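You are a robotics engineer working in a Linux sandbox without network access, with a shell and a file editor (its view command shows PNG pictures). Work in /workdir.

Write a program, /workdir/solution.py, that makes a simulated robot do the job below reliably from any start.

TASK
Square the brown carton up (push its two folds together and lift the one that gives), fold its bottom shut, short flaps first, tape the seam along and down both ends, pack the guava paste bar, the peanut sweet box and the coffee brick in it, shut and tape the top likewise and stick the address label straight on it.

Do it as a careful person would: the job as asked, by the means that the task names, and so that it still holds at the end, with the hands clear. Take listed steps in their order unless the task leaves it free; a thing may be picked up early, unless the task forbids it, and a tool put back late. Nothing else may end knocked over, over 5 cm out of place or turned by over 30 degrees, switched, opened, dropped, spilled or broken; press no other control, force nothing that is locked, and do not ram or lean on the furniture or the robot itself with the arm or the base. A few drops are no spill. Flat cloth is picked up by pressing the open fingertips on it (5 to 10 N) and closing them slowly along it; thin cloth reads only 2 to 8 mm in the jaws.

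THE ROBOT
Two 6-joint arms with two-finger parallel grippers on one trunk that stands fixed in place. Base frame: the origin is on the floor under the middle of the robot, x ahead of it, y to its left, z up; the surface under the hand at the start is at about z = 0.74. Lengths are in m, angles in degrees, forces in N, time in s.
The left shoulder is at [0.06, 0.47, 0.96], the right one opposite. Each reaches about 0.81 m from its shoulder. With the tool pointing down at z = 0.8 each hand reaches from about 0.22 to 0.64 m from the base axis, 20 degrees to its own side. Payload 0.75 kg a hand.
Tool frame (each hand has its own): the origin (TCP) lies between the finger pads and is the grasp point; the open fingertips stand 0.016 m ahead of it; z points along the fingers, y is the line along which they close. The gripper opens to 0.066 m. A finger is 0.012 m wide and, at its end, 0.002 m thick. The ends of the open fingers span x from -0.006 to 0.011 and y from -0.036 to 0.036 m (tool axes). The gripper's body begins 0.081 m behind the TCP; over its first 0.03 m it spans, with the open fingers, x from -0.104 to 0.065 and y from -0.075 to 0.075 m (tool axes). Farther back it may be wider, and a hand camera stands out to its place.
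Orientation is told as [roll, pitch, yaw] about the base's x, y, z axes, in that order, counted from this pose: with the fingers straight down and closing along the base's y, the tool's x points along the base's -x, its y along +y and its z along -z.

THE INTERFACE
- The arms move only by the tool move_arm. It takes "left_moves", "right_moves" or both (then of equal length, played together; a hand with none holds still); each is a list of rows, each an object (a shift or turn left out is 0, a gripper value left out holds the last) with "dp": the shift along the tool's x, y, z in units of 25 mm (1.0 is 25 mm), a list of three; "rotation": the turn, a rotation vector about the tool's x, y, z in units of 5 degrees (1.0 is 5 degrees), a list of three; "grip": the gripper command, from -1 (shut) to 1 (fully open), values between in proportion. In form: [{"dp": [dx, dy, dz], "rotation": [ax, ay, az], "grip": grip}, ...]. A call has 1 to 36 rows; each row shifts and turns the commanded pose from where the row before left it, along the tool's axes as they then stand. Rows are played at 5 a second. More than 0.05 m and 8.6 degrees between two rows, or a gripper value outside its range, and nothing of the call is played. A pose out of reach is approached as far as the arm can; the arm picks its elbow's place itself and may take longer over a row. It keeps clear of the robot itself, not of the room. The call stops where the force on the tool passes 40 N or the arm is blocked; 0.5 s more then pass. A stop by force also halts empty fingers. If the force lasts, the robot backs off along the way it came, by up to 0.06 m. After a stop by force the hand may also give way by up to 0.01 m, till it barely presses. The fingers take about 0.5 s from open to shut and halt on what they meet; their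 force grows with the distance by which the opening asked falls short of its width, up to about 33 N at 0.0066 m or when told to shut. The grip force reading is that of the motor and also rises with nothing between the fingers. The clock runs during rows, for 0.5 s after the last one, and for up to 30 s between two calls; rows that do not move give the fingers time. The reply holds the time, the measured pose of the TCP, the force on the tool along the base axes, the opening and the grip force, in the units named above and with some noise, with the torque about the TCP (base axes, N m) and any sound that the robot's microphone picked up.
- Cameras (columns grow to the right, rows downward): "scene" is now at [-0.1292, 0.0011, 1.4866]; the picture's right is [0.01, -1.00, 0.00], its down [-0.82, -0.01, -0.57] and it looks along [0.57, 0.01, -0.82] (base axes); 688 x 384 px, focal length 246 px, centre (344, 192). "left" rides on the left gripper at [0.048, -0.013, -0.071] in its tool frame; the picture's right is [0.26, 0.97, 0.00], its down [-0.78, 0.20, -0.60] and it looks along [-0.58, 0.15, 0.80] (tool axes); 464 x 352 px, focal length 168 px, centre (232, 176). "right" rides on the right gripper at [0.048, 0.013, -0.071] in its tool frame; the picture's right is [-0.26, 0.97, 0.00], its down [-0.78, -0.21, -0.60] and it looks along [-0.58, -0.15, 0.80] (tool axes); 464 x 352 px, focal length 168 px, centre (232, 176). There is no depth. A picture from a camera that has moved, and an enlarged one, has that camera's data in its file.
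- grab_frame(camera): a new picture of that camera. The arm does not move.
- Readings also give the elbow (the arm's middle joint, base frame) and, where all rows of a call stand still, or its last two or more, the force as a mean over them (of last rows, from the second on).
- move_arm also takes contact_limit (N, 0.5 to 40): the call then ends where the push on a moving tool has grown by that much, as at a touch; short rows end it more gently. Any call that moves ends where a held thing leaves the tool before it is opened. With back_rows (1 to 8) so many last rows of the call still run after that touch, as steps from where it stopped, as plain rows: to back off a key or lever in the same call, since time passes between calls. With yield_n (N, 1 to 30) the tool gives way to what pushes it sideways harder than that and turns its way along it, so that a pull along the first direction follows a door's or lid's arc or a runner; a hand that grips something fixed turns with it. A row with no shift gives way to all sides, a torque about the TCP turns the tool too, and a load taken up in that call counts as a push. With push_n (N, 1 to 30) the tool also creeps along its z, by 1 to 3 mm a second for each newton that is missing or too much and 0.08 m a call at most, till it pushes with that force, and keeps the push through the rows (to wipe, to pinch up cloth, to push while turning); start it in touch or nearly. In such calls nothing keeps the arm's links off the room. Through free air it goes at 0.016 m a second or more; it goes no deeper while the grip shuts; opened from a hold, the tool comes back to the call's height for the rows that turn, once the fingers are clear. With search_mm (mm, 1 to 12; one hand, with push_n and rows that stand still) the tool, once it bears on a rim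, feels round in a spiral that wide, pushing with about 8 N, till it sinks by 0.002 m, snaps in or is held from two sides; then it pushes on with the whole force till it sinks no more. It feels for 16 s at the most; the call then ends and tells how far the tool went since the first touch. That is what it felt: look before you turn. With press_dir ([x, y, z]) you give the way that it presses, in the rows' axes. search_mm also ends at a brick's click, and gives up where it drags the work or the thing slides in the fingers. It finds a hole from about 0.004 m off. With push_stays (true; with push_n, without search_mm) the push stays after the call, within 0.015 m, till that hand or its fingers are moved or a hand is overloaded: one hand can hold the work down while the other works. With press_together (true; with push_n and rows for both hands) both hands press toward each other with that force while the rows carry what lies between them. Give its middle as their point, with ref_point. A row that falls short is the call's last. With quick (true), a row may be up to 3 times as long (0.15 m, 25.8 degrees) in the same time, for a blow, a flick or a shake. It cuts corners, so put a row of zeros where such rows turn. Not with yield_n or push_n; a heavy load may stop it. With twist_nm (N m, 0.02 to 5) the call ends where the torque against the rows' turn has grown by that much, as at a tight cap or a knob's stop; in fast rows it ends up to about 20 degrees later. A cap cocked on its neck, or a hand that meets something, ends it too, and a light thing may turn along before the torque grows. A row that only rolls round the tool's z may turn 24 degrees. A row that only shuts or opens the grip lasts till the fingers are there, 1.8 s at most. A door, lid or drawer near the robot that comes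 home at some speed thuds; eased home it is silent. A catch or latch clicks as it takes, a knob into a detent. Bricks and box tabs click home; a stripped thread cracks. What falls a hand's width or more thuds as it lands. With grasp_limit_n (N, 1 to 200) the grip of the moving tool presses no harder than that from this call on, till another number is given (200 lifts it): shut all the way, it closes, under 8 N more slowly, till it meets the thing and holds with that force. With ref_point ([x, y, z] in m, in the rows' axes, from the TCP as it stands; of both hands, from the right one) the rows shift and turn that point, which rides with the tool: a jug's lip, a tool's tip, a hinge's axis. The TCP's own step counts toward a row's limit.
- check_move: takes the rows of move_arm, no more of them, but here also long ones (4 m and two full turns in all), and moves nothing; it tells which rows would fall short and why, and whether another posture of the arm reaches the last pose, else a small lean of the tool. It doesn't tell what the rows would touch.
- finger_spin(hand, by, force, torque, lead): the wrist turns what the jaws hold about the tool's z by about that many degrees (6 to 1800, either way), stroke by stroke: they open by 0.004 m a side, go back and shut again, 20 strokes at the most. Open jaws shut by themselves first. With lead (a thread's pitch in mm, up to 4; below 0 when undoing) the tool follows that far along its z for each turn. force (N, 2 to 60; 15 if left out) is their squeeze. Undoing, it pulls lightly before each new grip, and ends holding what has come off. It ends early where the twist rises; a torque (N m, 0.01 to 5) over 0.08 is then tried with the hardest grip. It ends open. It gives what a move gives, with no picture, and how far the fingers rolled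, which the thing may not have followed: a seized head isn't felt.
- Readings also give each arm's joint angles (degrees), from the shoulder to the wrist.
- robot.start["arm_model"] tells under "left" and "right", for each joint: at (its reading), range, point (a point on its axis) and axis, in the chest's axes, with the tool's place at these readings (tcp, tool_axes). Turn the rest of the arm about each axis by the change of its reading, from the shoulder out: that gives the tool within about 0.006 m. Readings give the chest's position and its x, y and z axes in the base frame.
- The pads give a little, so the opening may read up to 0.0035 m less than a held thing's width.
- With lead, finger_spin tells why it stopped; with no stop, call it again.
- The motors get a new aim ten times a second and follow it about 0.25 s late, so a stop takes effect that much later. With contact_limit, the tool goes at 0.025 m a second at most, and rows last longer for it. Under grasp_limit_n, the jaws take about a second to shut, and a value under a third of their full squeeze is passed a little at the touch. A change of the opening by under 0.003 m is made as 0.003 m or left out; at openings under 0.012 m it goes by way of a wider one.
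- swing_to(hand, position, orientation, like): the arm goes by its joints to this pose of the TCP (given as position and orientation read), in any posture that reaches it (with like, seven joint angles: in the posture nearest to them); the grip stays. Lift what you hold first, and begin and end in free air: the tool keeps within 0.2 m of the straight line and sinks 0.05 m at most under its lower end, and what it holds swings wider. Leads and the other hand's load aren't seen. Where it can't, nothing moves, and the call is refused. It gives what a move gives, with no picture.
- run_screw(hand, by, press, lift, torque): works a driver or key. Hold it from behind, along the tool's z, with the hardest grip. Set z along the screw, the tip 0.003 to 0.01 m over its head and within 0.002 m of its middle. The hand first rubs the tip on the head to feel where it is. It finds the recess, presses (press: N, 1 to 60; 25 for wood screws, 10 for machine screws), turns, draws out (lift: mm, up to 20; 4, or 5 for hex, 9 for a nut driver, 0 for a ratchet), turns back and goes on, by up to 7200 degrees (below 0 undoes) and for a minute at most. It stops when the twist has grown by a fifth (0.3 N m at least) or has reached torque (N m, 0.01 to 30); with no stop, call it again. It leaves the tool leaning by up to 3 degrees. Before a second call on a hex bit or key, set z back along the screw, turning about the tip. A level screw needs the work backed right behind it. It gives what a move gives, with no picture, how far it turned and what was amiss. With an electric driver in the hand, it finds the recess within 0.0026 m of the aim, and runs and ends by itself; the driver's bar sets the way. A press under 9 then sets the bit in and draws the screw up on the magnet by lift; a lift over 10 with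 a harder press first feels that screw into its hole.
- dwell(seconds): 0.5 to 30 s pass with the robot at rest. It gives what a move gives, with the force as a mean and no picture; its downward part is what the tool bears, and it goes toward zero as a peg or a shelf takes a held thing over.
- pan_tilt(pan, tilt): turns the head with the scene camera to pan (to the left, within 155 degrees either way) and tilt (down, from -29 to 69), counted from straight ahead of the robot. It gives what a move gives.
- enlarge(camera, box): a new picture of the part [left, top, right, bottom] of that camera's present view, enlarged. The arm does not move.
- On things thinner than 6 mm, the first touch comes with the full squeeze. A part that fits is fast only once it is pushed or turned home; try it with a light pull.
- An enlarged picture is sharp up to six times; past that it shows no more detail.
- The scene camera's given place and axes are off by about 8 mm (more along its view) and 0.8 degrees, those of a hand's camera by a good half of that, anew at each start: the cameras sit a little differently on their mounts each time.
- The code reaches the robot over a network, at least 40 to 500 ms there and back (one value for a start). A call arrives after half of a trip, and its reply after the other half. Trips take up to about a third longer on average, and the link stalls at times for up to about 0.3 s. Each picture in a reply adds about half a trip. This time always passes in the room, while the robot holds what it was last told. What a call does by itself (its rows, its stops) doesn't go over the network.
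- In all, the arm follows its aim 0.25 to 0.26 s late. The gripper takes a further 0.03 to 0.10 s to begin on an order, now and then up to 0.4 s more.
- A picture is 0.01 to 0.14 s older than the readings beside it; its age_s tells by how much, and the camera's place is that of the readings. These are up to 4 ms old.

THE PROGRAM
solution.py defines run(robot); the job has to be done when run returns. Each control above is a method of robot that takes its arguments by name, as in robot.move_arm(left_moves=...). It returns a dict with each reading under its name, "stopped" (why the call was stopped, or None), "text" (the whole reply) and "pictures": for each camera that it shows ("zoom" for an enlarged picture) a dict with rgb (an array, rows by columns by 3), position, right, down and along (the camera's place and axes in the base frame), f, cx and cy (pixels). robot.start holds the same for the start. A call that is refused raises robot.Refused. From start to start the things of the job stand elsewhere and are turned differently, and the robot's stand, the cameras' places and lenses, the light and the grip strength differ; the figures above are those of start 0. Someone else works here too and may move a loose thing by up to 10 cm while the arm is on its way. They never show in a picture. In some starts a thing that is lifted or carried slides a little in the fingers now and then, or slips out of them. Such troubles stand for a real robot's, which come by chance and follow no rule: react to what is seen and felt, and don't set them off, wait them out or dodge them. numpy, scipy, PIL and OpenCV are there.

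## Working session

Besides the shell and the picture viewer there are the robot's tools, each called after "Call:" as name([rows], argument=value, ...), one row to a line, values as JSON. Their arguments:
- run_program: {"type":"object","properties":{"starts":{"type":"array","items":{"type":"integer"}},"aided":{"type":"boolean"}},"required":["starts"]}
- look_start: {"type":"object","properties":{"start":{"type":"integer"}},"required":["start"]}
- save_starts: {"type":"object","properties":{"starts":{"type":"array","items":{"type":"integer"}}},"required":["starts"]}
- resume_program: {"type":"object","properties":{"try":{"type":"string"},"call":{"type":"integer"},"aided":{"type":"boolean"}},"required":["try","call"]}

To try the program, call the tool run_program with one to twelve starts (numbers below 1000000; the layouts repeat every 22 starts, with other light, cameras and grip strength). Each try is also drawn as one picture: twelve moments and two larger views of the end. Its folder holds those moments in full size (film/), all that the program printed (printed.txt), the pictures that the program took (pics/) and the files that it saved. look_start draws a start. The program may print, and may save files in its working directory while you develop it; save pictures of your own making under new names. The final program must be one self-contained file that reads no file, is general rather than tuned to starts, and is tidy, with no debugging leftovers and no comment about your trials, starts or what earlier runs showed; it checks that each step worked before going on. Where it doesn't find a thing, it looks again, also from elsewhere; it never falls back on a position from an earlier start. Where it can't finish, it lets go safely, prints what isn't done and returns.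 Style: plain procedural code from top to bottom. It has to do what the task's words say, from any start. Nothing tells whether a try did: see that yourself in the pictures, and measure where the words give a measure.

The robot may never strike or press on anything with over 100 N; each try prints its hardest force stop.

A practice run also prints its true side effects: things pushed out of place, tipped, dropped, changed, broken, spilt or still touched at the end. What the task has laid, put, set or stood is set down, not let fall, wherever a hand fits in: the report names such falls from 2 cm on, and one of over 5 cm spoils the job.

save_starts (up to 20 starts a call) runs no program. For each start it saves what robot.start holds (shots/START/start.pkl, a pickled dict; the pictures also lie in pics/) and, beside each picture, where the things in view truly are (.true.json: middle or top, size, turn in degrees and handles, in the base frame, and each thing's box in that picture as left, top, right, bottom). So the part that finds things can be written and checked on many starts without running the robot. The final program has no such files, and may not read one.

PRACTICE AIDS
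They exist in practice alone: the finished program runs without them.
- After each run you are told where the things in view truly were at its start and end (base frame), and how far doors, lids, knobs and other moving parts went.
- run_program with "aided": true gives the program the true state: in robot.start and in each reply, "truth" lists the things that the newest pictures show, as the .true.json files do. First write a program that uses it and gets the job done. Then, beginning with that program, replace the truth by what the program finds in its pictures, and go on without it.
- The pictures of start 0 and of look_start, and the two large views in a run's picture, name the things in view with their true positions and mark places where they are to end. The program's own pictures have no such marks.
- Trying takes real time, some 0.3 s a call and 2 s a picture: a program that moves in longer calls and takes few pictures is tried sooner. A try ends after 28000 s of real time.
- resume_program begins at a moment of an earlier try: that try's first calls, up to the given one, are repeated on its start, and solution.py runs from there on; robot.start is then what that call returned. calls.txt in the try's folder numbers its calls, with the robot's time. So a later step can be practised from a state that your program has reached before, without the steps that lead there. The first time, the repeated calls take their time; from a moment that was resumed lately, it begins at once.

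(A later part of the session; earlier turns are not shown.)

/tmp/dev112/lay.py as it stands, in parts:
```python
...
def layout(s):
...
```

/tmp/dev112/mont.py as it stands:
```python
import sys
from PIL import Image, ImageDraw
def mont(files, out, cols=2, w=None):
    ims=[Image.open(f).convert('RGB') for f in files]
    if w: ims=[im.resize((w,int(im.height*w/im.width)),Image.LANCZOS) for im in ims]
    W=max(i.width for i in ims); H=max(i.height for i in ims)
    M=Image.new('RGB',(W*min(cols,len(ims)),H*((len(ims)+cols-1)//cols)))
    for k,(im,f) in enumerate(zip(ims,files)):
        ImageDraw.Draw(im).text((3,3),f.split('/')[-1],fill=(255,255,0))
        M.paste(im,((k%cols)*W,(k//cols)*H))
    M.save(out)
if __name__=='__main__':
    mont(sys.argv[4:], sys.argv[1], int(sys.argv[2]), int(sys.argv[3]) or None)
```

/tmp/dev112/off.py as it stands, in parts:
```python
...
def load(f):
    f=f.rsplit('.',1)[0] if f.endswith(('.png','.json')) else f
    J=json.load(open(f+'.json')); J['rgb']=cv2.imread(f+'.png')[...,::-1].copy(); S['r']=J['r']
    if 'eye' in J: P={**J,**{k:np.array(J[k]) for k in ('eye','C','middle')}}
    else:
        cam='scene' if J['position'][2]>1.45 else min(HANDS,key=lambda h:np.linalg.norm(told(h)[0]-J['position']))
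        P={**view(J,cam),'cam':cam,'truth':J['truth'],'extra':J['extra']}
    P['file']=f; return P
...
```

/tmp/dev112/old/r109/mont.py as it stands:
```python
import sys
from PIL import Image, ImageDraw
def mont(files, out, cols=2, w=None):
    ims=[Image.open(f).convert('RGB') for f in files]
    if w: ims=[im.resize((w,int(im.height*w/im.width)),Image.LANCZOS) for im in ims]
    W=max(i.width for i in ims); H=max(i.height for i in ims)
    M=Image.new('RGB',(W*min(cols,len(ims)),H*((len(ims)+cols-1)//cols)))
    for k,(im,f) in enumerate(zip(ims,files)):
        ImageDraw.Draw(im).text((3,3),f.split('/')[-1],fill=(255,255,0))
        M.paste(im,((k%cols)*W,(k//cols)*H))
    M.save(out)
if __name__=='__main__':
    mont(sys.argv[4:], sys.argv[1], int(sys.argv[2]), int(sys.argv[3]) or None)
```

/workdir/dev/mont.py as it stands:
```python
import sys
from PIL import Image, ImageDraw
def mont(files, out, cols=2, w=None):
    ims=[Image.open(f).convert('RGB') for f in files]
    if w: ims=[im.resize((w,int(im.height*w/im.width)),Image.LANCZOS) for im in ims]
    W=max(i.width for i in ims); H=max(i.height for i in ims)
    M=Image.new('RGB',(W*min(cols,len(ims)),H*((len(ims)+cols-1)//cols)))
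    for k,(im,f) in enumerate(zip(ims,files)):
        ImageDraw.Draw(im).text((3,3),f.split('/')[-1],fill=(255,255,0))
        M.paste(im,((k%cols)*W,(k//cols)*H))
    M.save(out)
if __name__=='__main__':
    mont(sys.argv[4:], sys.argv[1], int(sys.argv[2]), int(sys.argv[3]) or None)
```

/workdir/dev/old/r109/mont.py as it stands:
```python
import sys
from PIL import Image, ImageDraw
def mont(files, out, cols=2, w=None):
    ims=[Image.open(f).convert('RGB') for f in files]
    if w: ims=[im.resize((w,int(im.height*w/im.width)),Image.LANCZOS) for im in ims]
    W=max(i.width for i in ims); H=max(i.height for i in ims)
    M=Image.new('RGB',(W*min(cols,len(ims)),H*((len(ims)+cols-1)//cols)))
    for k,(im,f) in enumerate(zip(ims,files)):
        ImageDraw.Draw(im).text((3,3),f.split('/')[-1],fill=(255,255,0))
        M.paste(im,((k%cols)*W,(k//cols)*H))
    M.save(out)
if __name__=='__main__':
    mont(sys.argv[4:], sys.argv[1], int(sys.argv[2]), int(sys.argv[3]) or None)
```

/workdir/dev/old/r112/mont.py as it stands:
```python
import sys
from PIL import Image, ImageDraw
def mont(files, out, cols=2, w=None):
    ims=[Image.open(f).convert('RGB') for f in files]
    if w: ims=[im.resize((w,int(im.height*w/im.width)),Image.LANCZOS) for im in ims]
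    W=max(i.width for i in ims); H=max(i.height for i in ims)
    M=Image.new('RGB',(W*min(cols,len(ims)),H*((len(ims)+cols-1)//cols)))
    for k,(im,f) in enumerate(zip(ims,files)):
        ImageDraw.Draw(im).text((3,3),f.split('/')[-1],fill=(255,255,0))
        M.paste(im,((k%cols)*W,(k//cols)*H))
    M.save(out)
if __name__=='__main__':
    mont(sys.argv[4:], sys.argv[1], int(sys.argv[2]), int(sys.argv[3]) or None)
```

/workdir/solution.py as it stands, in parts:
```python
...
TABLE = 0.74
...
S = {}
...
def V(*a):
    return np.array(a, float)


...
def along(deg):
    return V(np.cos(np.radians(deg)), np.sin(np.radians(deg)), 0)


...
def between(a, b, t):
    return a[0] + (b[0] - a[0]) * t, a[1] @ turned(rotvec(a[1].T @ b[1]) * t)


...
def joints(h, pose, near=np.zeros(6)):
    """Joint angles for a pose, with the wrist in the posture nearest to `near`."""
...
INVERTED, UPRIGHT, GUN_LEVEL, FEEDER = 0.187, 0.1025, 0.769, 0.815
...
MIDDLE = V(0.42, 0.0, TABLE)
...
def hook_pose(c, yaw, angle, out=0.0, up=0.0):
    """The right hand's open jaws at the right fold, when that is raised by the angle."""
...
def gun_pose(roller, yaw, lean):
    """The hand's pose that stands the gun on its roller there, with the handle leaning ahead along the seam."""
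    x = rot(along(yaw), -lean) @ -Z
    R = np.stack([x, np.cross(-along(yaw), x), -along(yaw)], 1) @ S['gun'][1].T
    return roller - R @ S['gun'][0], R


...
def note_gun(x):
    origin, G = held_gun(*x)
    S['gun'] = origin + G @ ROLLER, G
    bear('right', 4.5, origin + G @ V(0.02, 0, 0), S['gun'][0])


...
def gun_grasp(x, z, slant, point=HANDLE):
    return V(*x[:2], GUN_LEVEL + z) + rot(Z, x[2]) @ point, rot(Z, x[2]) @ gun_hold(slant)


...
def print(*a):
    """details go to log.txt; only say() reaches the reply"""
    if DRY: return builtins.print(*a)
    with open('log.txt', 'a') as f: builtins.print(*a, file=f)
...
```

```bash
cd /workdir/dev; grep -v sight ../runs/115_start7/log.txt | cut -c1-400 | head -60
```

```text
   seen brown5 scene [424   3   0] moved [0 0 0] vis 0.99 col 0.98 spilt 0.09
   seen brown5 scene [424   3   0] moved [0 0 0] vis 0.99 col 0.98 spilt 0.09
45 190s |l 432 112 976 lag -8,-6,-3 F-5,10,2 |r 433 -106 976 lag -9,7,-4 F-4,-8,3 lbf=31 rbf=30 br[336, 5, 876] -90.0 
105 192s |l 430 87 938 lag -6,-1,-9 F-1,2,6 |r 431 -81 941 lag -7,0,-12 F-7,-7,10 lbf=97 rbf=92 btf=-3 ftf=3 br[334, 5, 876] -90.0 
138 194s |l 425 95 911 lag -1,1,-5 F-2,-3,8 |r 428 -90 911 lag -4,-1,-6 F1,5,7 lbf=140 rbf=140 in[425, 5, 921] -90.0 
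clock: 193.7
left_position: [0.426, 0.096, 0.9046]
left_orientation: [3.0, -26.8, -90.9]
left_force: [-2.0, -3.2, 8.1]
left_moment: [-0.1, 0.03, 0.16]
left_gripper_width: 0.0
left_grip_force: 26.0
left_joint angles: [38.5, 25.4, 0.0, 88.7, 25.3, 49.2, -65.6]
left_elbow: [0.2029, 0.356, 1.205]
right_position: [0.4331, -0.0854, 0.912]
right_orientation: [-3.7, -29.2, 90.7]
right_force: [1.0, 5.3, 7.2]
right_moment: [0.08, -0.01, -0.16]
right_gripper_width: 0.0
right_grip_force: 25.9
right_joint angles: [38.5, 26.1, 0.0, 86.9, 27.3, 48.6, -66.2]
right_elbow: [0.2049, -0.3551, 1.2029]
left joints allow a turn about the tool's z of: [110.0, -240.0]
right joints allow a turn about the tool's z of: [240.0, -110.0]
chest position: [-0.0002, 0.0001, 0.9598]
chest axes: [[1.0, 0.0, 0.0002], [0.0, 1.0, 0.0], [-0.0002, 0.0, 1.0]]
head pan, tilt: [-0.1, 44.9]
['stopped', 'text', 'clock', 'left_position', 'left_orientation', 'left_force', 'left_moment', 'left_gripper_width', 'left_grip_force', 'left_joint angles', 'left_elbow', 'right_position', 'right_orientation', 'right_force', 'right_moment', 'right_gripper_width', 'right_grip_force', 'right_joint angles', 'right_elbow', "left joints allow a turn about the tool's z of", "right joints allow a turn ab
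{'left': array([-37.2464,  25.5889,  88.9316, -29.7748,  50.9102,  68.7367]), 'right': array([ 37.789 ,  26.315 ,  87.7137,  29.4979,  51.1799, -68.0676])} {'left': (array([0.4321, 0.1065, 0.9003]), array([[ 0.0107,  0.9988,  0.0476],
       [ 0.902 ,  0.011 , -0.4316],
       [-0.4316,  0.0476, -0.9008]])), 'right': (array([ 0.436 , -0.0951,  0.9057]), array([[-0.0011, -0.9985,  0.0544],
       [-0.8844,  0.0264,  0.466 ],
       [-0.4668, -0.0476, -0.8831]]))} (array([ 0.4331, -0.0854,  0.912 ]), array([[ 0.0107, -0.9982,  0.0586],
       [-0.8729,  0.0193,  0.4876],
       [-0.4879, -0.0563, -0.8711]]))
hold 196s |l 424 95 910 lag -1,1,-5 F-2,-2,8 |r 427 -90 911 lag -3,-1,-6 F-2,3,8 lbf=140 rbf=140 br[338, 5, 876] -90.0 
hold 198s |l 424 95 910 lag -1,1,-5 F-2,-2,8 |r 427 -90 911 lag -3,-1,-6 F-2,3,9 lbf=140 rbf=140 br[338, 5, 876] -90.0 
hold 200s |l 424 95 910 lag -1,1,-5 F-1,-2,9 |r 427 -90 911 lag -3,-1,-6 F-1,3,8 lbf=140 rbf=140 br[338, 5, 876] -90.0 
back120 201s |l 421 86 922 lag 2,3,-5 F1,-1,-3 |r 424 -78 921 lag -0,-5,-3 F1,1,-2 lbf=118 rbf=119 br[338, 5, 876] -90.0 
back100 203s |l 425 85 936 lag -1,1,-3 F10,-7,-1 |r 425 -77 935 lag -1,-3,-2 F9,7,-0 lbf=100 rbf=101 br[338, 5, 876] -90.0 
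back80 204s |l 424 87 951 lag -0,2,-2 F8,-7,-2 |r 426 -81 947 lag -2,-2,2 F8,7,-2 lbf=84 rbf=84 br[338, 5, 876] -90.0 
shorts 206s  lbf=84 rbf=84 br[338, 5, 876] -90.0 
shorts 207s  lbf=84 rbf=84 br[338, 5, 876] -90.0 
shorts 208s  lbf=84 rbf=84 br[338, 5, 876] -90.0 
```

```bash
cd /workdir/dev; for s in 6 10; do echo "== 113 $s"; grep -B6 -A3 -E 'TROUBLE' ../runs/113_start$s/log.txt | sed 's/  */ /g' | cut -c1-330 | head -42; done; cat lay.py; sed -n 41,99p dry.py
```

```text
== 113 6
 seen brown5 scene [418 -5 -7] moved [13 -5 -7] vis 0.99 col 0.98 spilt 0.05
 seen brown5 scene [418 -5 -7] moved [1 0 0] vis 0.99 col 0.99 spilt 0.05
carried 276s |l 336 124 833 lag 1,-2,-0 F5,-4,-6 |r 475 -125 832 lag -1,1,-1 F-10,-5,2 lbf=85 rbf=84 in[411, 2, 921] -95.0 
 seen brown5 scene [418 -4 -7] moved [13 -4 -7] vis 0.99 col 0.98 spilt 0.05
 seen brown5 scene [418 -4 -7] moved [0 0 0] vis 0.99 col 0.99 spilt 0.05
carried 296s |l 335 124 834 lag 2,-1,-1 F5,-3,-5 |r 475 -126 830 lag -1,2,1 F-10,-4,3 lbf=85 rbf=84 in[411, 2, 921] -95.0 
TROUBLE #214 305s the carton does not go where it should | fold_long:1024 carry:911
at 305s |l 387 528 1099 lag -1,-1,-0 F-5,-1,-2 |r 386 -528 1097 lag -1,1,1 F8,-1,4 
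 seen brown5 scene [418 -4 -7] moved [13 -4 -7] vis 0.99 col 0.99 spilt 0.05
 seen brown5 scene [418 -4 -7] moved [0 0 0] vis 0.99 col 0.99 spilt 0.05
--
 seen brown5 scene [419 -4 -7] moved [14 -4 -7] vis 0.99 col 0.99 spilt 0.05
 seen brown5 scene [419 -4 -7] moved [0 0 0] vis 0.99 col 0.99 spilt 0.05
carried 373s |l 335 123 832 lag 2,-1,0 F6,-4,-6 |r 476 -125 831 lag -3,1,-0 F-11,-5,2 lbf=85 rbf=84 in[412, 2, 921] -95.0 
 seen brown5 scene [419 -4 -7] moved [14 -4 -7] vis 0.99 col 0.98 spilt 0.05
 seen brown5 scene [419 -4 -7] moved [0 0 0] vis 0.99 col 0.99 spilt 0.05
carried 394s |l 338 122 835 lag -1,0,-3 F-2,4,-1 |r 475 -125 831 lag -1,1,0 F-5,-4,2 lbf=85 rbf=84 in[410, 2, 921] -95.0 
TROUBLE #287 404s the carton does not go where it should | fold_long:1024 carry:911
at 404s |l 387 529 1098 lag -1,-1,-0 F-5,-1,-3 |r 387 -528 1097 lag -1,0,2 F7,-1,4 
 seen brown5 scene [418 -5 -7] moved [13 -5 -7] vis 0.99 col 0.99 spilt 0.05
 seen brown5 scene [417 -5 -7] moved [-1 0 0] vis 0.99 col 0.99 spilt 0.05
--
 roll 128,-50,46 at 130,8,-42 F 12,9,-6 w22.7 
 roll 128,-50,38 at 129,8,-42 F 12,9,-6 w22.7 HEARD snap
 roll 128,-50,32 at 129,9,-42 F 11,10,-3 w23.1 
 roll 130,35,55 at 129,5,34 F 1,1,-10 w23.4 
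[('right hand out of reach, approached as far as the arm can', "row 3 (row 3: the arm can't take that pose from this posture; short by 0.011 m and 6.0 degrees)")]
 stop: right hand out of reach, approached as far as the arm can
TROUBLE #428 619s a move was cut short (right hand out of reach, approached as far as the arm can) | tape:1226 lay_gun:1120
at 619s |l 458 6 950 lag 1,1,-0 F0,0,21 w45.8 |r 352 -188 1072 lag 0,0,0 F-7,-6,-4 w23.4 
ABORT step 4 SystemExit('trouble') 
== 113 10
 roll 128,-50,38 at 125,13,-43 F 10,10,-5 w23.1 HEARD snap
 roll 128,-50,32 at 126,12,-44 F 10,7,-5 w23.3 
 roll 130,35,55 at 125,8,36 F 1,2,-10 w23.7 
laid 432s |r 336 -289 761 lag -6,-1,15 F-2,-2,3 w21.8 
[('right hand out of reach, approached as far as the arm can', "row 2 (row 2: the arm would meet the robot's body; short by 0.008 m and 0.0 degrees)")]
 stop: right hand out of reach, approached as far as the arm can
TROUBLE #245 434s a move was cut short (right hand out of reach, approached as far as the arm can) | tape:1226 lay_gun:1126
at 434s |l 454 8 945 lag 1,0,0 F3,-2,22 w46.0 |r 333 -289 773 lag 0,0,0 F6,3,-7 w52.8 
[('right hand out of reach, approached as far as the arm can', "row 1 (row 1: the arm would meet the robot's body; short by 0.032 m and 1.0 degrees)")]
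 stop: right hand out of reach, approached as far as the arm can
--
 roll 128,-50,38 at 124,5,-46 F 11,10,-6 w23.3 HEARD snap
 roll 128,-50,32 at 125,6,-42 F 11,9,-3 w23.3 
 roll 130,35,55 at 127,2,35 F 3,2,-10 w23.5 
laid 568s |r 335 -289 761 lag -3,-2,15 F0,0,-0 w21.8 
[('right hand out of reach, approached as far as the arm can', "row 2 (row 2: the arm would meet the robot's body; short by 0.009 m and 0.0 degrees)")]
 stop: right hand out of reach, approached as far as the arm can
TROUBLE #319 570s a move was cut short (right hand out of reach, approached as far as the arm can) | tape:1226 lay_gun:1126
at 570s |l 455 10 945 lag 1,0,0 F0,-1,21 w46.0 |r 333 -289 772 lag 0,0,0 F6,3,-7 w52.8 
[('right hand out of reach, approached as far as the arm can', "row 1 (row 1: the arm would meet the robot's body; short by 0.03 m and 1.0 degrees)")]
 stop: right hand out of reach, approached as far as the arm can
--
 roll 128,-50,38 at 125,8,-45 F 10,12,-6 w23.3 HEARD snap
 roll 128,-50,32 at 125,9,-44 F 11,9,-4 w23.3 
 roll 130,35,55 at 127,5,37 F 2,2,-9 w23.7 
laid 697s |r 333 -290 761 lag -4,-0,14 F-4,-3,8 w21.8 
[('right hand out of reach, approached as far as the arm can', "row 1 (row 1: the arm would meet the robot's body; short by 0.015 m and 1.0 degrees)")]
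 stop: right hand out of reach, approached as far as the arm can
TROUBLE #387 699s a move was cut short (right hand out of reach, approached as far as the arm can) | tape:1226 lay_gun:1126
at 699s |l 453 12 945 lag 1,0,0 F1,-0,22 w46.0 |r 332 -291 759 lag 0,0,0 F3,-0,-3 w52.8 
ABORT step 4 SystemExit('trouble') 
# layouts from saved truth
def layout(s):
    T={}
    for f in glob.glob(f'../shots/{s}/pics/*.true.json')+sorted(glob.glob(f'../runs/*_start{s}/pics/00[0-9]_*.true.json'))[:6]:
        tr=json.load(open(f)); tr=tr if isinstance(tr,list) else tr['things']
        for t in tr: T.setdefault(t['name'].replace('brown carton ',''),t)
    try: extra=json.load(open('layouts.json'))[str(s)]
    except Exception: extra={}
    for k,v in extra.items(): T.setdefault(k,v)
    y=wrap(T['inside']['yaw']+90); T['c']=V(*T['inside']['top'][:2],TABLE)+0.045*along(y),y
    return T
    Q.clear(); C.clear()
class Fake:
    start=pickle.load(open('/workdir/shots/5/start.pkl','rb'))
    class Refused(Exception): pass
    def reply(s):
        r=dict(S['r']); r['stopped']=None; r.pop('truth',None)
        for h in HANDS:
            p,R=S['goal'][h]; r[h+'_position']=list(p); r[h+'_orientation']=list(Rot.from_matrix(R@DOWN).as_euler('xyz',degrees=True)); r[h+'_joint angles']=list(np.insert(S['q'][h]*SENSE[h],2,0)); r[h+'_gripper_width']=WID[h]
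        return r
    def move_arm(s,**k):
        f=caller()
        for h in HANDS:
            g=k.get(h+'_moves',[{}])[-1].get('grip')
            if g is not None:
                WID[h]=0.033*(g+1)
                if g==-1: WID[h]={'pick':0.055,'take_gun':0.02,'start_long':0.003}.get(f.name,0)
                if f.name=='take_gun' and g==-1: W['holding gun']=1
                if f.name=='pick' and g==-1: W.pop(W['item'])
        report()
        if f.name=='lay_gun' and WID['right']>0.04: W['holding gun']=0
        return s.reply()
    def swing_to(s,hand,position,orientation,like):
        q=np.delete(like,2)*SENSE[hand]; q0=S['q'][hand].copy(); W['swinging']=1
        for t in np.linspace(0,1,15): qq=q0+(q-q0)*t; check_reach(hand,forward(hand,qq),qq)
        W['swinging']=0; Q[hand]=Q[hand][-1:]; S['q'][hand]=q; S['goal'][hand]=forward(hand,q); report('(swing)'); return s.reply()
    def __getattr__(s,n): return lambda **k: s.reply()
Q=collections.defaultdict(list); C={}; LIM=3; GAP=0.004
for n in ('sh','snap','arrive','picture','learn','tell','see_gun','require','close_up','print','say'): globals()[n]=lambda *a,**k:None
def find(what,*a):
    if what in GOODS: W['item']=what
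    return W[{'tape gun':'gun','carton':'tube'}.get(what,what)].copy()
def stays(shape,x,*a): return x
def confirm(shape,x,*a): return x
def find_carton(*a): return V(*S['carton'][:2],TABLE),S['carton'][2]
def taped(*a): return 1
def find_seam(): return find_carton()
def rolled(*a): pass
def wrapped(name,after):
    old=globals()[name]
    def new(*a): r=old(*a); after(*a); return r
    globals()[name]=new
wrapped('slide_flat',lambda a,b:(OUT.append('slide %s -> %s'%(a.round(3),b.round(3))),W.update(tube=b)))
wrapped('overbend',lambda:W.update(tube=V(0.42,0,0,90)))
wrapped('stand',lambda x:W.update(stood=1))
wrapped('draw_near',lambda n,x:(W.update({n:V(*(SHOULDER['left'][:2]+0.52*unit(x[:2]-SHOULDER['left'][:2])),x[2])}),OUT.append('drawn %s spare %.0f'%(n[:6],grasp_for(W[n])[0]))))
src=open('sq.py').read(); exec(src[src.index('def open_up'):src.index('def overbend')].replace('angle == 36 and','False and'))
STEPS=[(w,globals()[f.__name__],*a) for w,f,*a in STEPS]
args=list(map(int,sys.argv[1:])); first,last=args[:2] or (1,99); common=collections.Counter(); ALL={}
for s in args[2:] or range(22):
    T0=layout(s); OUT=[]; WID={h:0.066 for h in HANDS}
    W={n:V(*T0[n]['centre'][:2],T0[n]['yaw']) for n in GOODS}; g=T0.get('red tape gun',{'centre':(0.45,-0.33),'yaw':0}); W['gun']=V(*g['centre'][:2],g['yaw']); l=T0['address label']; W['label']=V(*l['centre'][:2],wrap(l['yaw']+90,180)); W['tube']=V(*T0['c'][0][:2],T0['c'][1])
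    if abs(T0['leaflet']['centre'][1])<0.2: W['leaflet']=V(*T0['leaflet']['centre'])
    S.clear(); begin(Fake()); park(*HANDS); S.update(carton=SQUARE_ON if first<11 else TAPING,rim=INVERTED if first<6 else UPRIGHT,short=84,near=0,far=0)
    try: do_steps(first,last)
    except Exception as e: OUT.append('ERR %r %s'%(e,where(e)))
    ALL[s]=OUT; common.update(set(OUT))
print=builtins.print
print('COMMON',*[o for o,n in common.items() if n>len(ALL)/2],sep='\n  ')
for s,OUT in ALL.items(): print(s,' ;; '.join(dict.fromkeys(o for o in OUT if common[o]<=len(ALL)/2)))
```

```bash
cd /workdir/dev; cat > k50.py <<'E'
import sys,glob,json,pickle,re
exec(open('/workdir/solution.py').read()); exec(open('lay.py').read())
DRY=True
S.update(load={},point={}); note_gun(np.zeros(6))
m=V(0.41,-0.04,TABLE); yaw=63
end=gun_pose(m+0.13*along(yaw+90)+(INVERTED+0.037)*Z,yaw,55); q=joints('right',end); print('end',q.round(),end[0])
mid=(end[0]+V(0.45,-0.25,TABLE+INVERTED+0.035)-(end[0]+end[1]@S['gun'][0]),end[1]); qm=joints('right',mid,q); print('mid',qm.round(),mid[0])
for s in range(22):
    g=layout(s).get('red tape gun')
    if not g: print(s,'none'); continue
    x=V(*g['centre'][:2],g['yaw'])
    over=lambda z: gun_grasp(x,z,28)
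    qq=qm; L=[]
    for t in np.linspace(0,1,20): qq=joints('right',between(mid,over(0.22),t),qq); L.append(qq)
    L=np.array(L); ql=joints('right',over(0),qq); w=over(0)[0]-0.2*over(0)[1][:,2]
    print(s,x.round(2),'take',joints('right',gun_grasp(x,0,20),V(0,0,0,0,0,-130)).round()[3:],'path q4',L[:,3].min().round(),L[:,3].max().round(),'q5',L[:,4].min().round(),'q6',L[:,5].min().round(),'high',qq.round()[3:],'lay',ql.round(),'wrist',w.round(2))
E
python3 k50.py; grep -E '^ +gun \[' ../runs/113_start{6,10}/log.txt | cut -c1-150;  grep -h 'STEP 5\|STEP 6' ../runs/11[23]_start*/log.txt | cut -c1-30 | head -3
```

```text
end [ 96.  28.  65. -65.  75.  22.] [0.1764 0.0857 1.0996]
mid [ 65. -20. 126. -70.  41.  21.] [ 0.3323 -0.1833  1.0976]
0 [ 0.45 -0.28  2.  ] take [ -39.   16. -113.] path q4 -70.0 -13.0 q5 29.0 q6 -136.0 high [ -20.   47. -136.] lay [ 35.  24. 131. -86.  15. -65.] wrist [ 0.31 -0.3   0.94]
1 none
2 [ 0.43 -0.26 -5.  ] take [-42.  21. -98.] path q4 -70.0 -20.0 q5 33.0 q6 -120.0 high [ -26.   53. -120.] lay [ 42.  24. 129. -73.  21. -65.] wrist [ 0.29 -0.26  0.94]
3 [ 0.56 -0.3   4.  ] take [ -15.   22. -151.] path q4 -70.0 -1.0 q5 25.0 q6 -157.0 high [ -11.   46. -157.] lay [  21.   32.  113.  -43.   12. -122.] wrist [ 0.42 -0.33  0.94]
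4 [ 0.45 -0.28  2.  ] take [ -39.   16. -113.] path q4 -70.0 -13.0 q5 29.0 q6 -136.0 high [ -20.   47. -136.] lay [ 35.  24. 131. -86.  15. -65.] wrist [ 0.31 -0.3   0.94]
5 [ 0.5  -0.31 -5.  ] take [ -33.   19. -120.] path q4 -70.0 -12.0 q5 30.0 q6 -136.0 high [ -20.   48. -136.] lay [ 28.  26. 125. -72.  16. -79.] wrist [ 0.35 -0.31  0.94]
6 [  0.48  -0.27 -11.  ] take [ -34.   25. -105.] path q4 -70.0 -19.0 q5 33.0 q6 -120.0 high [ -25.   54. -120.] lay [ 37.  29. 119. -60.  24. -78.] wrist [ 0.34 -0.26  0.94]
7 [ 0.5  -0.26 -5.  ] take [ -31.   24. -115.] path q4 -70.0 -16.0 q5 31.0 q6 -128.0 high [ -23.   52. -128.] lay [ 35.  29. 118. -60.  21. -85.] wrist [ 0.35 -0.26  0.94]
8 [ 0.5  -0.26  1.  ] take [ -27.   21. -127.] path q4 -70.0 -11.0 q5 28.0 q6 -139.0 high [ -19.   48. -139.] lay [ 32.  29. 119. -62.  16. -91.] wrist [ 0.36 -0.28  0.94]
9 [ 0.51 -0.28 10.  ] take [ -18.   17. -149.] path q4 -70.0 -2.0 q5 24.0 q6 -158.0 high [ -11.   44. -158.] lay [  26.   28.  121.  -64.    8. -102.] wrist [ 0.37 -0.32  0.94]
10 [ 0.38 -0.27 -6.  ] take [-52.  19. -81.] path q4 -70.0 -23.0 q5 35.0 q6 -113.0 high [ -28.   55. -113.] lay [ 48.  21. 138. -81.  23. -49.] wrist [ 0.24 -0.27  0.94]
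11 [ 0.43 -0.28  2.  ] take [ -46.   14. -105.] path q4 -70.0 -14.0 q5 30.0 q6 -134.0 high [ -21.   48. -134.] lay [ 36.  22. 136. -94.  15. -55.] wrist [ 0.29 -0.3   0.94]
12 none
13 [ 0.45 -0.28  2.  ] take [ -39.   16. -113.] path q4 -70.0 -13.0 q5 29.0 q6 -136.0 high [ -20.   47. -136.] lay [ 35.  24. 131. -86.  15. -65.] wrist [ 0.31 -0.3   0.94]
14 [ 0.59 -0.27 -6.  ] take [ -20.   32. -134.] path q4 -70.0 -10.0 q5 28.0 q6 -139.0 high [ -18.   54. -139.] lay [  27.   38.   99.  -39.   24. -114.] wrist [ 0.45 -0.27  0.94]
15 [ 0.45 -0.28  2.  ] take [ -39.   16. -113.] path q4 -70.0 -13.0 q5 29.0 q6 -136.0 high [ -20.   47. -136.] lay [ 35.  24. 131. -86.  15. -65.] wrist [ 0.31 -0.3   0.94]
16 [ 0.52 -0.26  5.  ] take [ -22.   21. -137.] path q4 -70.0 -8.0 q5 26.0 q6 -147.0 high [ -16.   47. -147.] lay [  30.   30.  116.  -55.   14. -103.] wrist [ 0.38 -0.28  0.94]
17 [ 0.54 -0.3  -8.  ] take [ -27.   25. -123.] path q4 -70.0 -12.0 q5 29.0 q6 -134.0 high [ -21.   51. -134.] lay [ 28.  31. 114. -55.  20. -94.] wrist [ 0.39 -0.29  0.94]
18 [ 0.48 -0.31  6.  ] take [ -25.   14. -139.] path q4 -70.0 -4.0 q5 26.0 q6 -154.0 high [ -13.   44. -154.] lay [ 25.  25. 128. -89.   9. -74.] wrist [ 0.35 -0.34  0.94]
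19 [ 0.51 -0.32 12.  ] take [  -8.   15. -166.] path q4 -70.0 6.0 q5 23.0 q6 -171.0 high [  -5.   42. -171.] lay [  19.   27.  124.  -61.    4. -114.] wrist [ 0.38 -0.36  0.94]
20 [ 0.45 -0.28  2.  ] take [ -39.   16. -113.] path q4 -70.0 -13.0 q5 29.0 q6 -136.0 high [ -20.   47. -136.] lay [ 35.  24. 131. -86.  15. -65.] wrist [ 0.31 -0.3   0.94]
21 none
../runs/113_start6/log.txt:   gun [-0.985 -1.703 -4.891 -0.014 22.678 -0.74 ] [0.916 0.876 0.144]
../runs/113_start10/log.txt:   gun [ 3.925  0.079  0.438 -0.216 11.106  0.315] [0.944 0.913 0.092]
../runs/113_start10/log.txt:   gun [ 2.829 -0.1   -0.931 -0.243 14.109 -0.08 ] [0.945 0.916 0.083]
../runs/113_start10/log.txt:   gun [ 5.268 -0.087  1.154 -0.11   8.674  0.408] [0.944 0.905 0.084]
STEP 5 #248 392s turning the c
STEP 6 #271 433s packing the g
STEP 5 #232 418s turning the c
```

```bash
cd /workdir/dev; cat > k51.py <<'E'
exec(open('/workdir/solution.py').read())
DRY=True
S.update(load={},point={})
m=V(0.41,-0.04,TABLE); yaw=63
for sl in (0,12,22.7):
    note_gun(V(0,0,0,0,sl,0))
    end=gun_pose(m+0.13*along(yaw+90)+(INVERTED+0.037)*Z,yaw,55); q=joints('right',end); print(sl,'end',q.round(),end[0])
    mid=(end[0]+V(0.45,-0.25,TABLE+INVERTED+0.035)-(end[0]+end[1]@S['gun'][0]),end[1]); qq=joints('right',mid,q)
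    x=V(0.48,-0.27,-11)
    for t in np.linspace(0,1,9):
        P=between(mid,gun_grasp(x,0.22,28),t); qq=joints('right',P,qq); print('  ',qq.round(),P[0])
import pickle
st=pickle.load(open('/workdir/shots/5/start.pkl','rb')); print([j['range'] for j in st['arm_model']['right']['joints']] if 'joints' in st['arm_model']['right'] else st['arm_model']['right'])
E
python3 k51.py | cut -c1-400
```

```text
0 end [ 96.  28.  65. -65.  75.  22.] [0.1764 0.0857 1.0996]
   [ 65. -20. 126. -70.  41.  21.] [ 0.3323 -0.1833  1.0976]
   [ 58. -20. 125. -58.  35.  -3.] [ 0.3446 -0.1951  1.0832]
   [ 52. -20. 124. -43.  33. -29.] [ 0.3569 -0.2069  1.0689]
   [ 47. -17. 122. -30.  34. -54.] [ 0.3691 -0.2187  1.0546]
   [ 43. -14. 119. -23.  37. -74.] [ 0.3814 -0.2305  1.0403]
   [ 41. -11. 116. -19.  42. -89.] [ 0.3937 -0.2423  1.026 ]
   [  39.   -7.  113.  -20.   46. -101.] [ 0.406  -0.2541  1.0116]
   [  38.   -3.  111.  -22.   50. -111.] [ 0.4183 -0.2659  0.9973]
   [  37.    1.  108.  -26.   54. -120.] [ 0.4306 -0.2777  0.983 ]
12 end [ 95.  20.  81. -74.  60.  31.] [0.1764 0.0857 1.0996]
   [ 58. -24. 133. -84.  24.  32.] [ 0.3323 -0.1833  1.0976]
   [ 51. -24. 131. -55.  18.  -8.] [ 0.3446 -0.1951  1.0832]
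   [ 46. -22. 128. -25.  20. -51.] [ 0.3569 -0.2069  1.0689]
   [ 41. -19. 124. -11.  26. -76.] [ 0.3691 -0.2187  1.0546]
   [ 39. -16. 121.  -8.  33. -91.] [ 0.3814 -0.2305  1.0403]
   [  37.  -12.  117.  -10.   39. -101.] [ 0.3937 -0.2423  1.026 ]
   [  37.   -8.  114.  -14.   45. -108.] [ 0.406  -0.2541  1.0116]
   [  37.   -3.  111.  -19.   50. -114.] [ 0.4183 -0.2659  0.9973]
   [  37.    1.  108.  -26.   54. -120.] [ 0.4306 -0.2777  0.983 ]
22.7 end [ 94.  15.  91. -86.  49.  43.] [0.1764 0.0857 1.0996]
   [  50.  -26.  138. -138.   11.   83.] [ 0.3323 -0.1833  1.0976]
   [  43.  -25.  134. -157.   -3.   90.] [ 0.3446 -0.1951  1.0832]
   [  39.  -23.  130. -157.  -14.   78.] [ 0.3569 -0.2069  1.0689]
   [  36.  -20.  126. -164.  -23.   74.] [ 0.3691 -0.2187  1.0546]
   [  35.  -16.  122. -172.  -31.   71.] [ 0.3814 -0.2305  1.0403]
   [  34.  -12.  117. -180.  -38.   68.] [ 0.3937 -0.2423  1.026 ]
   [  35.   -8.  114. -189.  -44.   66.] [ 0.406  -0.2541  1.0116]
   [  36.   -3.  111. -197.  -50.   63.] [ 0.4183 -0.2659  0.9973]
   [  37.    1.  108. -206.  -54.   60.] [ 0.4306 -0.2777  0.983 ]
{'at': [62.95, 37.01, 0.0, 29.88, 0.04, 114.06, 62.62], 'range': [[-175.0, 175.0], [-104.0, 70.0], [0.0, 0.0], [2.0, 178.0], [-175.0, 175.0], [-105.0, 126.0], [-175.0, 175.0]], 'point': [[0.06, -0.47, -0.0481], [0.06, -0.47, 0.0], [0.06, -0.47, 0.0], [0.1638, -0.2668, 0.2037], [0.2474, -0.103, 0.2822], [0.2892, -0.0211, 0.3214], [0.2884, -0.0226, 0.2167]], 'axis': [[0.0, 0.0, 1.0], [-0.8906, 0.454
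```

```bash
cd /workdir/dev; for r in 113_start12 110_start8; do echo "== $r"; grep -B9 -A2 -E 'TROUBLE' ../runs/$r/log.txt | sed 's/  */ /g' | cut -c1-250 | head -14; done; for d in ../runs/11[023]_*; do echo $(basename $d) $(grep -E '^ +(7|14|24|36|50|62|72) [0-9]+ ' $d/log.txt | awk '{printf "%s:%s/%s ",$1,$3,$4}'); done; ls ../runs/113_start12 | head -30
```

```text
== 113_start12
 room [ 0.451 0.127 -9.509] [0.018 0.005] [ 0.451 0.127 -9.509] [0.018 0.005]
 seen brown1 scene [451 127 -10] moved [0 0 0] vis 0.99 col 0.97 spilt 0.00
table 94s |l 474 264 758 lag 0,1,3 F6,-2,3 |r 427 -174 767 lag 1,2,4 F0,-0,4 
squeezed 98s |l 477 259 759 lag -4,-2,1 F5,21,5 |r 431 -160 768 lag -1,-3,3 F-6,-21,12 in[402, 140, 829] -100.0 
 7 420 1 4.4
 14 420 2 11.3
 24 420 8 21.1
 36 420 25 35.8
 stop: row 3 (right hand): passed its limit at 40 N 
TROUBLE #80 105s a move was cut short (stopped in row 3 (right hand): the force on the tool passed its limit at 40 N (the readings are from after the stop)) | erect:1403 square:830 open_up:799
at 105s |l 465 236 759 lag 0,0,0 F-4,0,5 |r 429 -110 870 lag 0,0,0 F-2,-4,2 
 seen red3 scene [ 525 -262 1] moved [0 1 1] vis 0.99 col 0.95 spilt 0.05
--
 seen brown5 scene [435 -12 53] moved [14 22 -8] vis 0.60 col 0.98 spilt 0.24
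== 110_start8
 room [ 0.477 0.157 -3.518] [0.014 0.024] [ 0.477 0.157 -3.518] [0.014 0.024]
 seen brown1 scene [478 155 -4] moved [ 1 -2 0] vis 0.98 col 0.99 spilt 0.00
table 72s |l 486 297 759 lag -1,-1,2 F4,-2,5 |r 483 -144 768 lag 1,1,3 F4,4,5 
squeezed 76s |l 488 293 760 lag -3,-5,-0 F3,20,4 |r 484 -128 768 lag 0,-6,3 F-9,-23,10 in[431, 167, 829] -95.0 
 7 420 0 4.5
 14 420 1 11.3
 24 420 8 21.2
 36 420 32 37.7
 stop: row 4 (right hand): passed its limit at 40 N 
TROUBLE #67 82s a move was cut short (stopped in row 4 (right hand): the force on the tool passed its limit at 40 N (the readings are from after the stop)) | erect:1400 square:823 open_up:792
at 82s |l 474 248 771 lag 0,0,0 F-0,2,-0 |r 460 -79 892 lag 0,0,0 F-1,-2,2 
 seen red3 scene [ 507 -262 0] moved [0 0 0] vis 1.00 col 0.96 spilt 0.05
--
 seen brown5 scene [422 4 0] moved [0 0 0] vis 0.93 col 1.00 spilt 0.00
110_start3 7:1/3.8 14:1/10.7 24:7/20.0 36:22/34.3 50:76/61.3 62:88/67.7 72:117/84.4
110_start5 7:0/5.1 14:2/11.8 24:7/21.5 36:34/39.6 50:76/61.5 62:88/67.7 72:98/72.7
110_start8 7:0/4.5 14:1/11.3 24:8/21.2 36:32/37.7 7:1/9.2 14:5/17.0 24:14/26.6 36:33/40.0 50:80/63.5 62:87/67.2 72:99/73.7
112_start0 7:0/5.9 14:2/12.7 24:8/22.4 36:33/39.2 50:80/63.2 62:91/68.7 72:96/71.4
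112_start1 7:0/4.7 14:2/12.5 24:8/22.8 36:24/36.0 50:80/63.2 62:89/67.5 72:91/68.3
112_start2 7:1/4.9 14:2/12.1 24:7/20.7 36:24/35.2 50:80/63.2 62:89/68.1 72:101/74.2
112_start4 7:0/4.7 14:2/11.5 24:7/19.9 36:23/34.2 50:79/62.4 62:87/66.7 72:96/71.3
112_start6 7:0/5.1 14:2/12.1 24:9/22.1 36:25/35.7 50:78/62.4 62:92/70.3 72:94/71.9
112_start7 7:0/4.8 14:2/12.2 24:7/21.6 36:30/37.8 50:78/61.9 62:90/68.2 72:95/70.9
113_start10 7:0/5.3 14:1/12.5 24:7/22.1 36:23/35.6 50:77/63.6 62:89/69.7 72:99/75.1
113_start11 7:1/4.8 14:2/11.6 24:7/19.9 36:24/34.6 50:80/62.0 62:89/66.8 72:91/68.0
113_start12 7:1/4.4 14:2/11.3 24:8/21.1 36:25/35.8 7:1/5.6 14:2/13.0 24:11/24.5 36:25/36.5 50:81/63.4 62:92/69.0 72:118/84.4
113_start6 7:0/6.5 14:3/13.6 24:9/23.1 36:25/36.7 50:76/62.4 62:91/70.3 72:93/71.2
113_start7 7:0/5.2 14:2/12.6 24:7/22.1 36:25/36.2 50:79/63.1 62:93/70.7 72:99/73.4
113_start9 7:0/5.2 14:2/12.4 24:8/22.1 36:24/35.8 50:80/63.4 62:88/67.5 72:92/69.9
calls.txt
film
film.png
log.txt
pics
printed.txt
s01_poor_orange1.json
s01_poor_orange1.png
s02_poor_orange1.json
s02_poor_orange1.png
s03_table.json
s03_table.png
s04_trouble.json
s04_trouble.png
s05_poor_orange1.json
s05_poor_orange1.png
s06_poor_orange1.json
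s06_poor_orange1.png
s07_table.json
s07_table.png
s08_stand.json
s08_stand.png
s09_fit.json
s09_fit.png
s10_fit.json
s10_fit.png
s11_trouble.json
s11_trouble.png
s12_fit.json
s12_fit.png
```

```bash
cd /workdir/dev; ls ../runs/113_start12/pics | grep -E '^0(79|80)' ; ls ../runs/110_start8/pics | grep -E '^06[67]'; python3 mont.py /tmp/m.png 3 640 ../runs/113_start12/s04_trouble.png ../runs/113_start12/pics/079_right.png ../runs/113_start12/pics/080_right.png ../runs/110_start8/s*trouble.png ../runs/110_start8/pics/06[67]_right.png; cat ../runs/113_start12/printed.txt | cut -c1-300 | head
```

```text
TROUBLE #80 105s a move was cut short (stopped in row 3 (right hand): the force on the tool passed its limit at 40 N (the readings are from after the stop)) | erect:1403 square:830 open_up:799
TROUBLE #263 401s the tape does not stick to the far end | tape:1223 run_tape:1184
TROUBLE #320 497s the tape does not stick to the far end | tape:1223 run_tape:1184
ABORT step 4 SystemExit('trouble') Traceback (most recent call last):
  File "/workdir/dev/mont.py", line 13, in <module>
    mont(sys.argv[4:], sys.argv[1], int(sys.argv[2]), int(sys.argv[3]) or None)
    ~~~~^^^^^^^^^^^^^^^^^^^^^^^^^^^^^^^^^^^^^^^^^^^^^^^^^^^^^^^^^^^^^^^^^^^^^^^
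  File "/workdir/dev/mont.py", line 4, in mont
    ims=[Image.open(f).convert('RGB') for f in files]
         ~~~~~~~~~~^^^
    fp = builtins.open(filename, "rb")
FileNotFoundError: [Errno 2] No such file or directory: '../runs/113_start12/pics/079_right.png'
```

```bash
cd /workdir/dev; python3 mont.py /tmp/m.png 2 700 ../runs/113_start12/s04_trouble.png ../runs/110_start8/s*trouble.png
```

```text
(no output)
```

View /tmp/m.png

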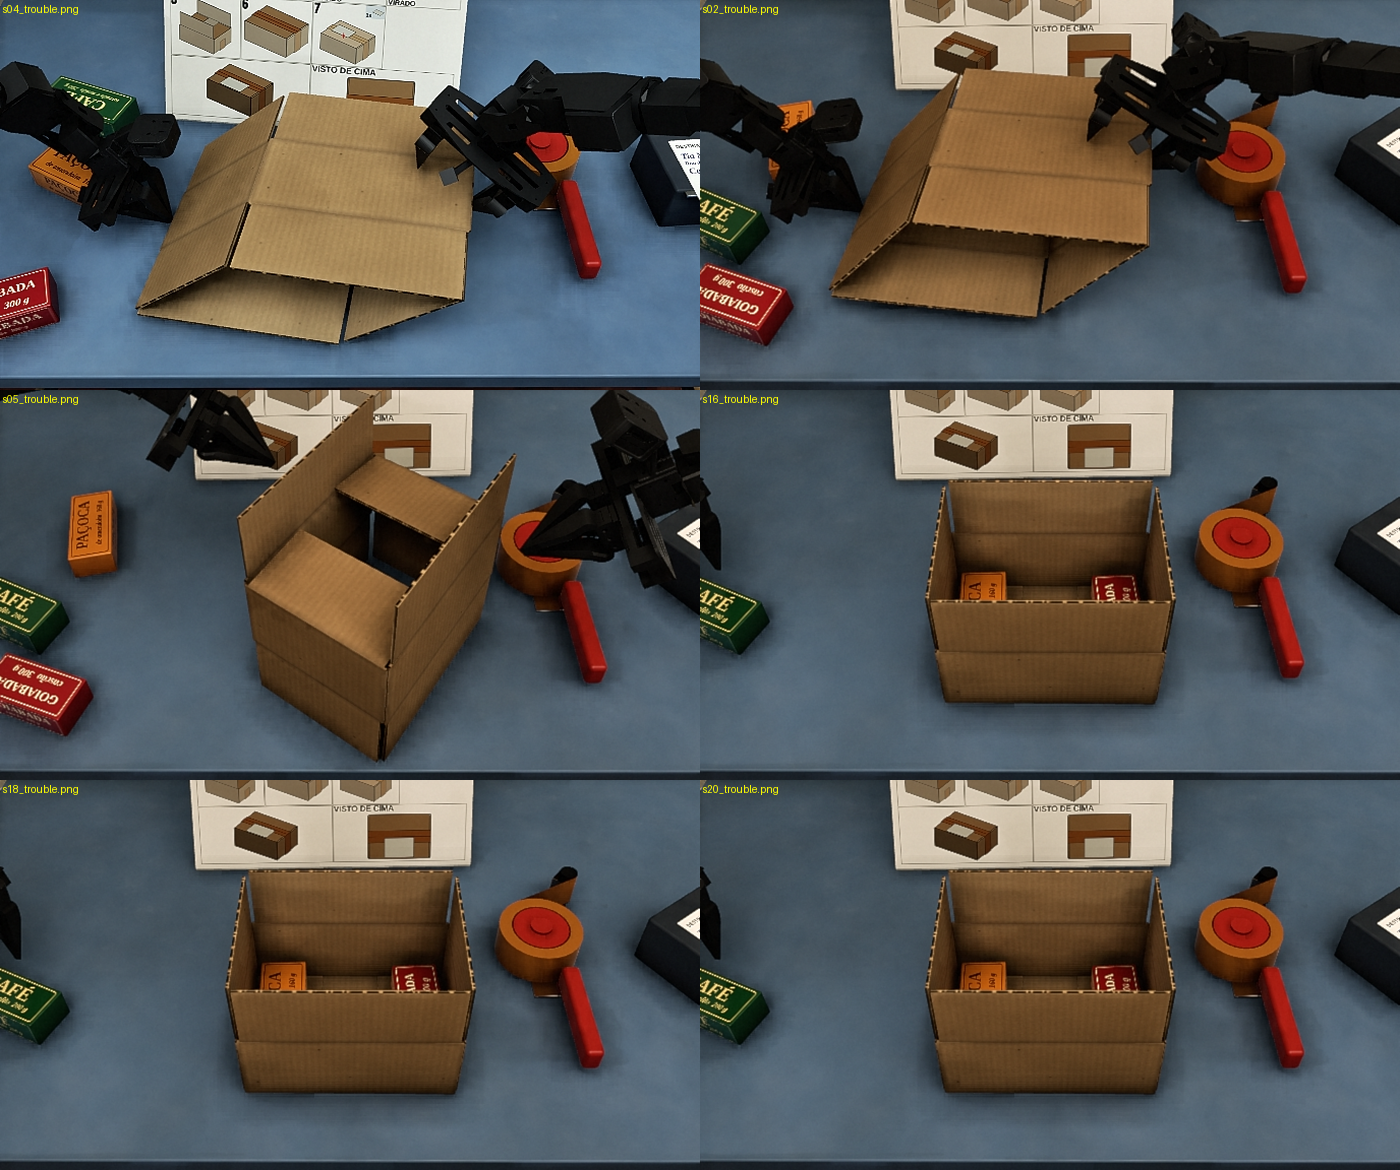

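```bash
cd /workdir/dev; cat > k52.py <<'E'
exec(open('/workdir/solution.py').read())
for x in (V(0.451,0.127,-9.5),V(0.478,0.155,-4),V(0.42,0.08,5)):
    start=V(*x[:2],TABLE),x[2]; q=np.zeros(6); print(x)
    for angle, f, t in ((2,0,0),(14, 18, 0), (24, 14, 0), (36, 11, 0.1),(43,0,0.2), (50, 10, 0.3), (62, 9, 0.7), (72, 8, 1)):
        c, yaw = start[0] + t * (MIDDLE - start[0]), start[1] * (1 - t)
        P=hook_pose(c,yaw,angle,0,0.004); q=joints('right',P,q); print('  ',angle,q.round(),P[0].round(3))
E
python3 k52.py
```

```text
(no output)
```

```bash
cd /workdir/dev; cat log.txt; rm log.txt
```

```text
[ 0.451  0.127 -9.5  ]
   2 [ 43.  33. 105. -20.  25. 143.] [ 0.429 -0.163  0.771]
   14 [ 44.  29. 104. -16.  30. 140.] [ 0.43  -0.158  0.806]
   24 [ 45.  27. 101. -12.  32. 120.] [ 0.429 -0.135  0.831]
   36 [ 45.  24. 100.  -4.  32.  92.] [ 0.427 -0.117  0.858]
   43 [ 44.  23. 100.   3.  31.  73.] [ 0.424 -0.111  0.872]
   50 [ 43.  21. 100.  12.  32.  52.] [ 0.421 -0.104  0.884]
   62 [ 39.  17. 104.  23.  34.  28.] [ 0.418 -0.127  0.902]
   72 [ 37.  14. 106.  25.  35.  23.] [ 0.417 -0.143  0.913]
[ 0.478  0.155 -4.   ]
   2 [ 40.  40.  89. -10.  31. 126.] [ 0.484 -0.135  0.771]
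   14 [ 41.  37.  88.  -9.  36. 125.] [ 0.484 -0.13   0.806]
   24 [ 42.  36.  85.  -5.  38. 106.] [ 0.481 -0.108  0.831]
   36 [42. 32. 86.  1. 37. 80.] [ 0.471 -0.093  0.858]
   43 [42. 30. 88.  8. 37. 63.] [ 0.462 -0.089  0.872]
   50 [41. 28. 89. 15. 37. 45.] [ 0.453 -0.086  0.884]
   62 [38. 20. 99. 23. 36. 26.] [ 0.431 -0.119  0.902]
   72 [ 37.  14. 106.  25.  35.  23.] [ 0.417 -0.143  0.913]
[0.42 0.08 5.  ]
   2 [ 32.  33. 104.   2.  22. 100.] [ 0.471 -0.206  0.771]
   14 [ 33.  29. 103.   1.  28. 101.] [ 0.471 -0.201  0.806]
   24 [ 35.  27. 102.   5.  30.  82.] [ 0.464 -0.179  0.831]
   36 [ 36.  23. 101.  13.  32.  57.] [ 0.451 -0.158  0.858]
   43 [ 36.  22. 102.  18.  34.  42.] [ 0.442 -0.148  0.872]
   50 [ 36.  21. 101.  24.  36.  27.] [ 0.433 -0.138  0.884]
   62 [ 36.  17. 104.  27.  36.  18.] [ 0.421 -0.142  0.902]
   72 [ 37.  14. 106.  25.  35.  23.] [ 0.417 -0.143  0.913]
```

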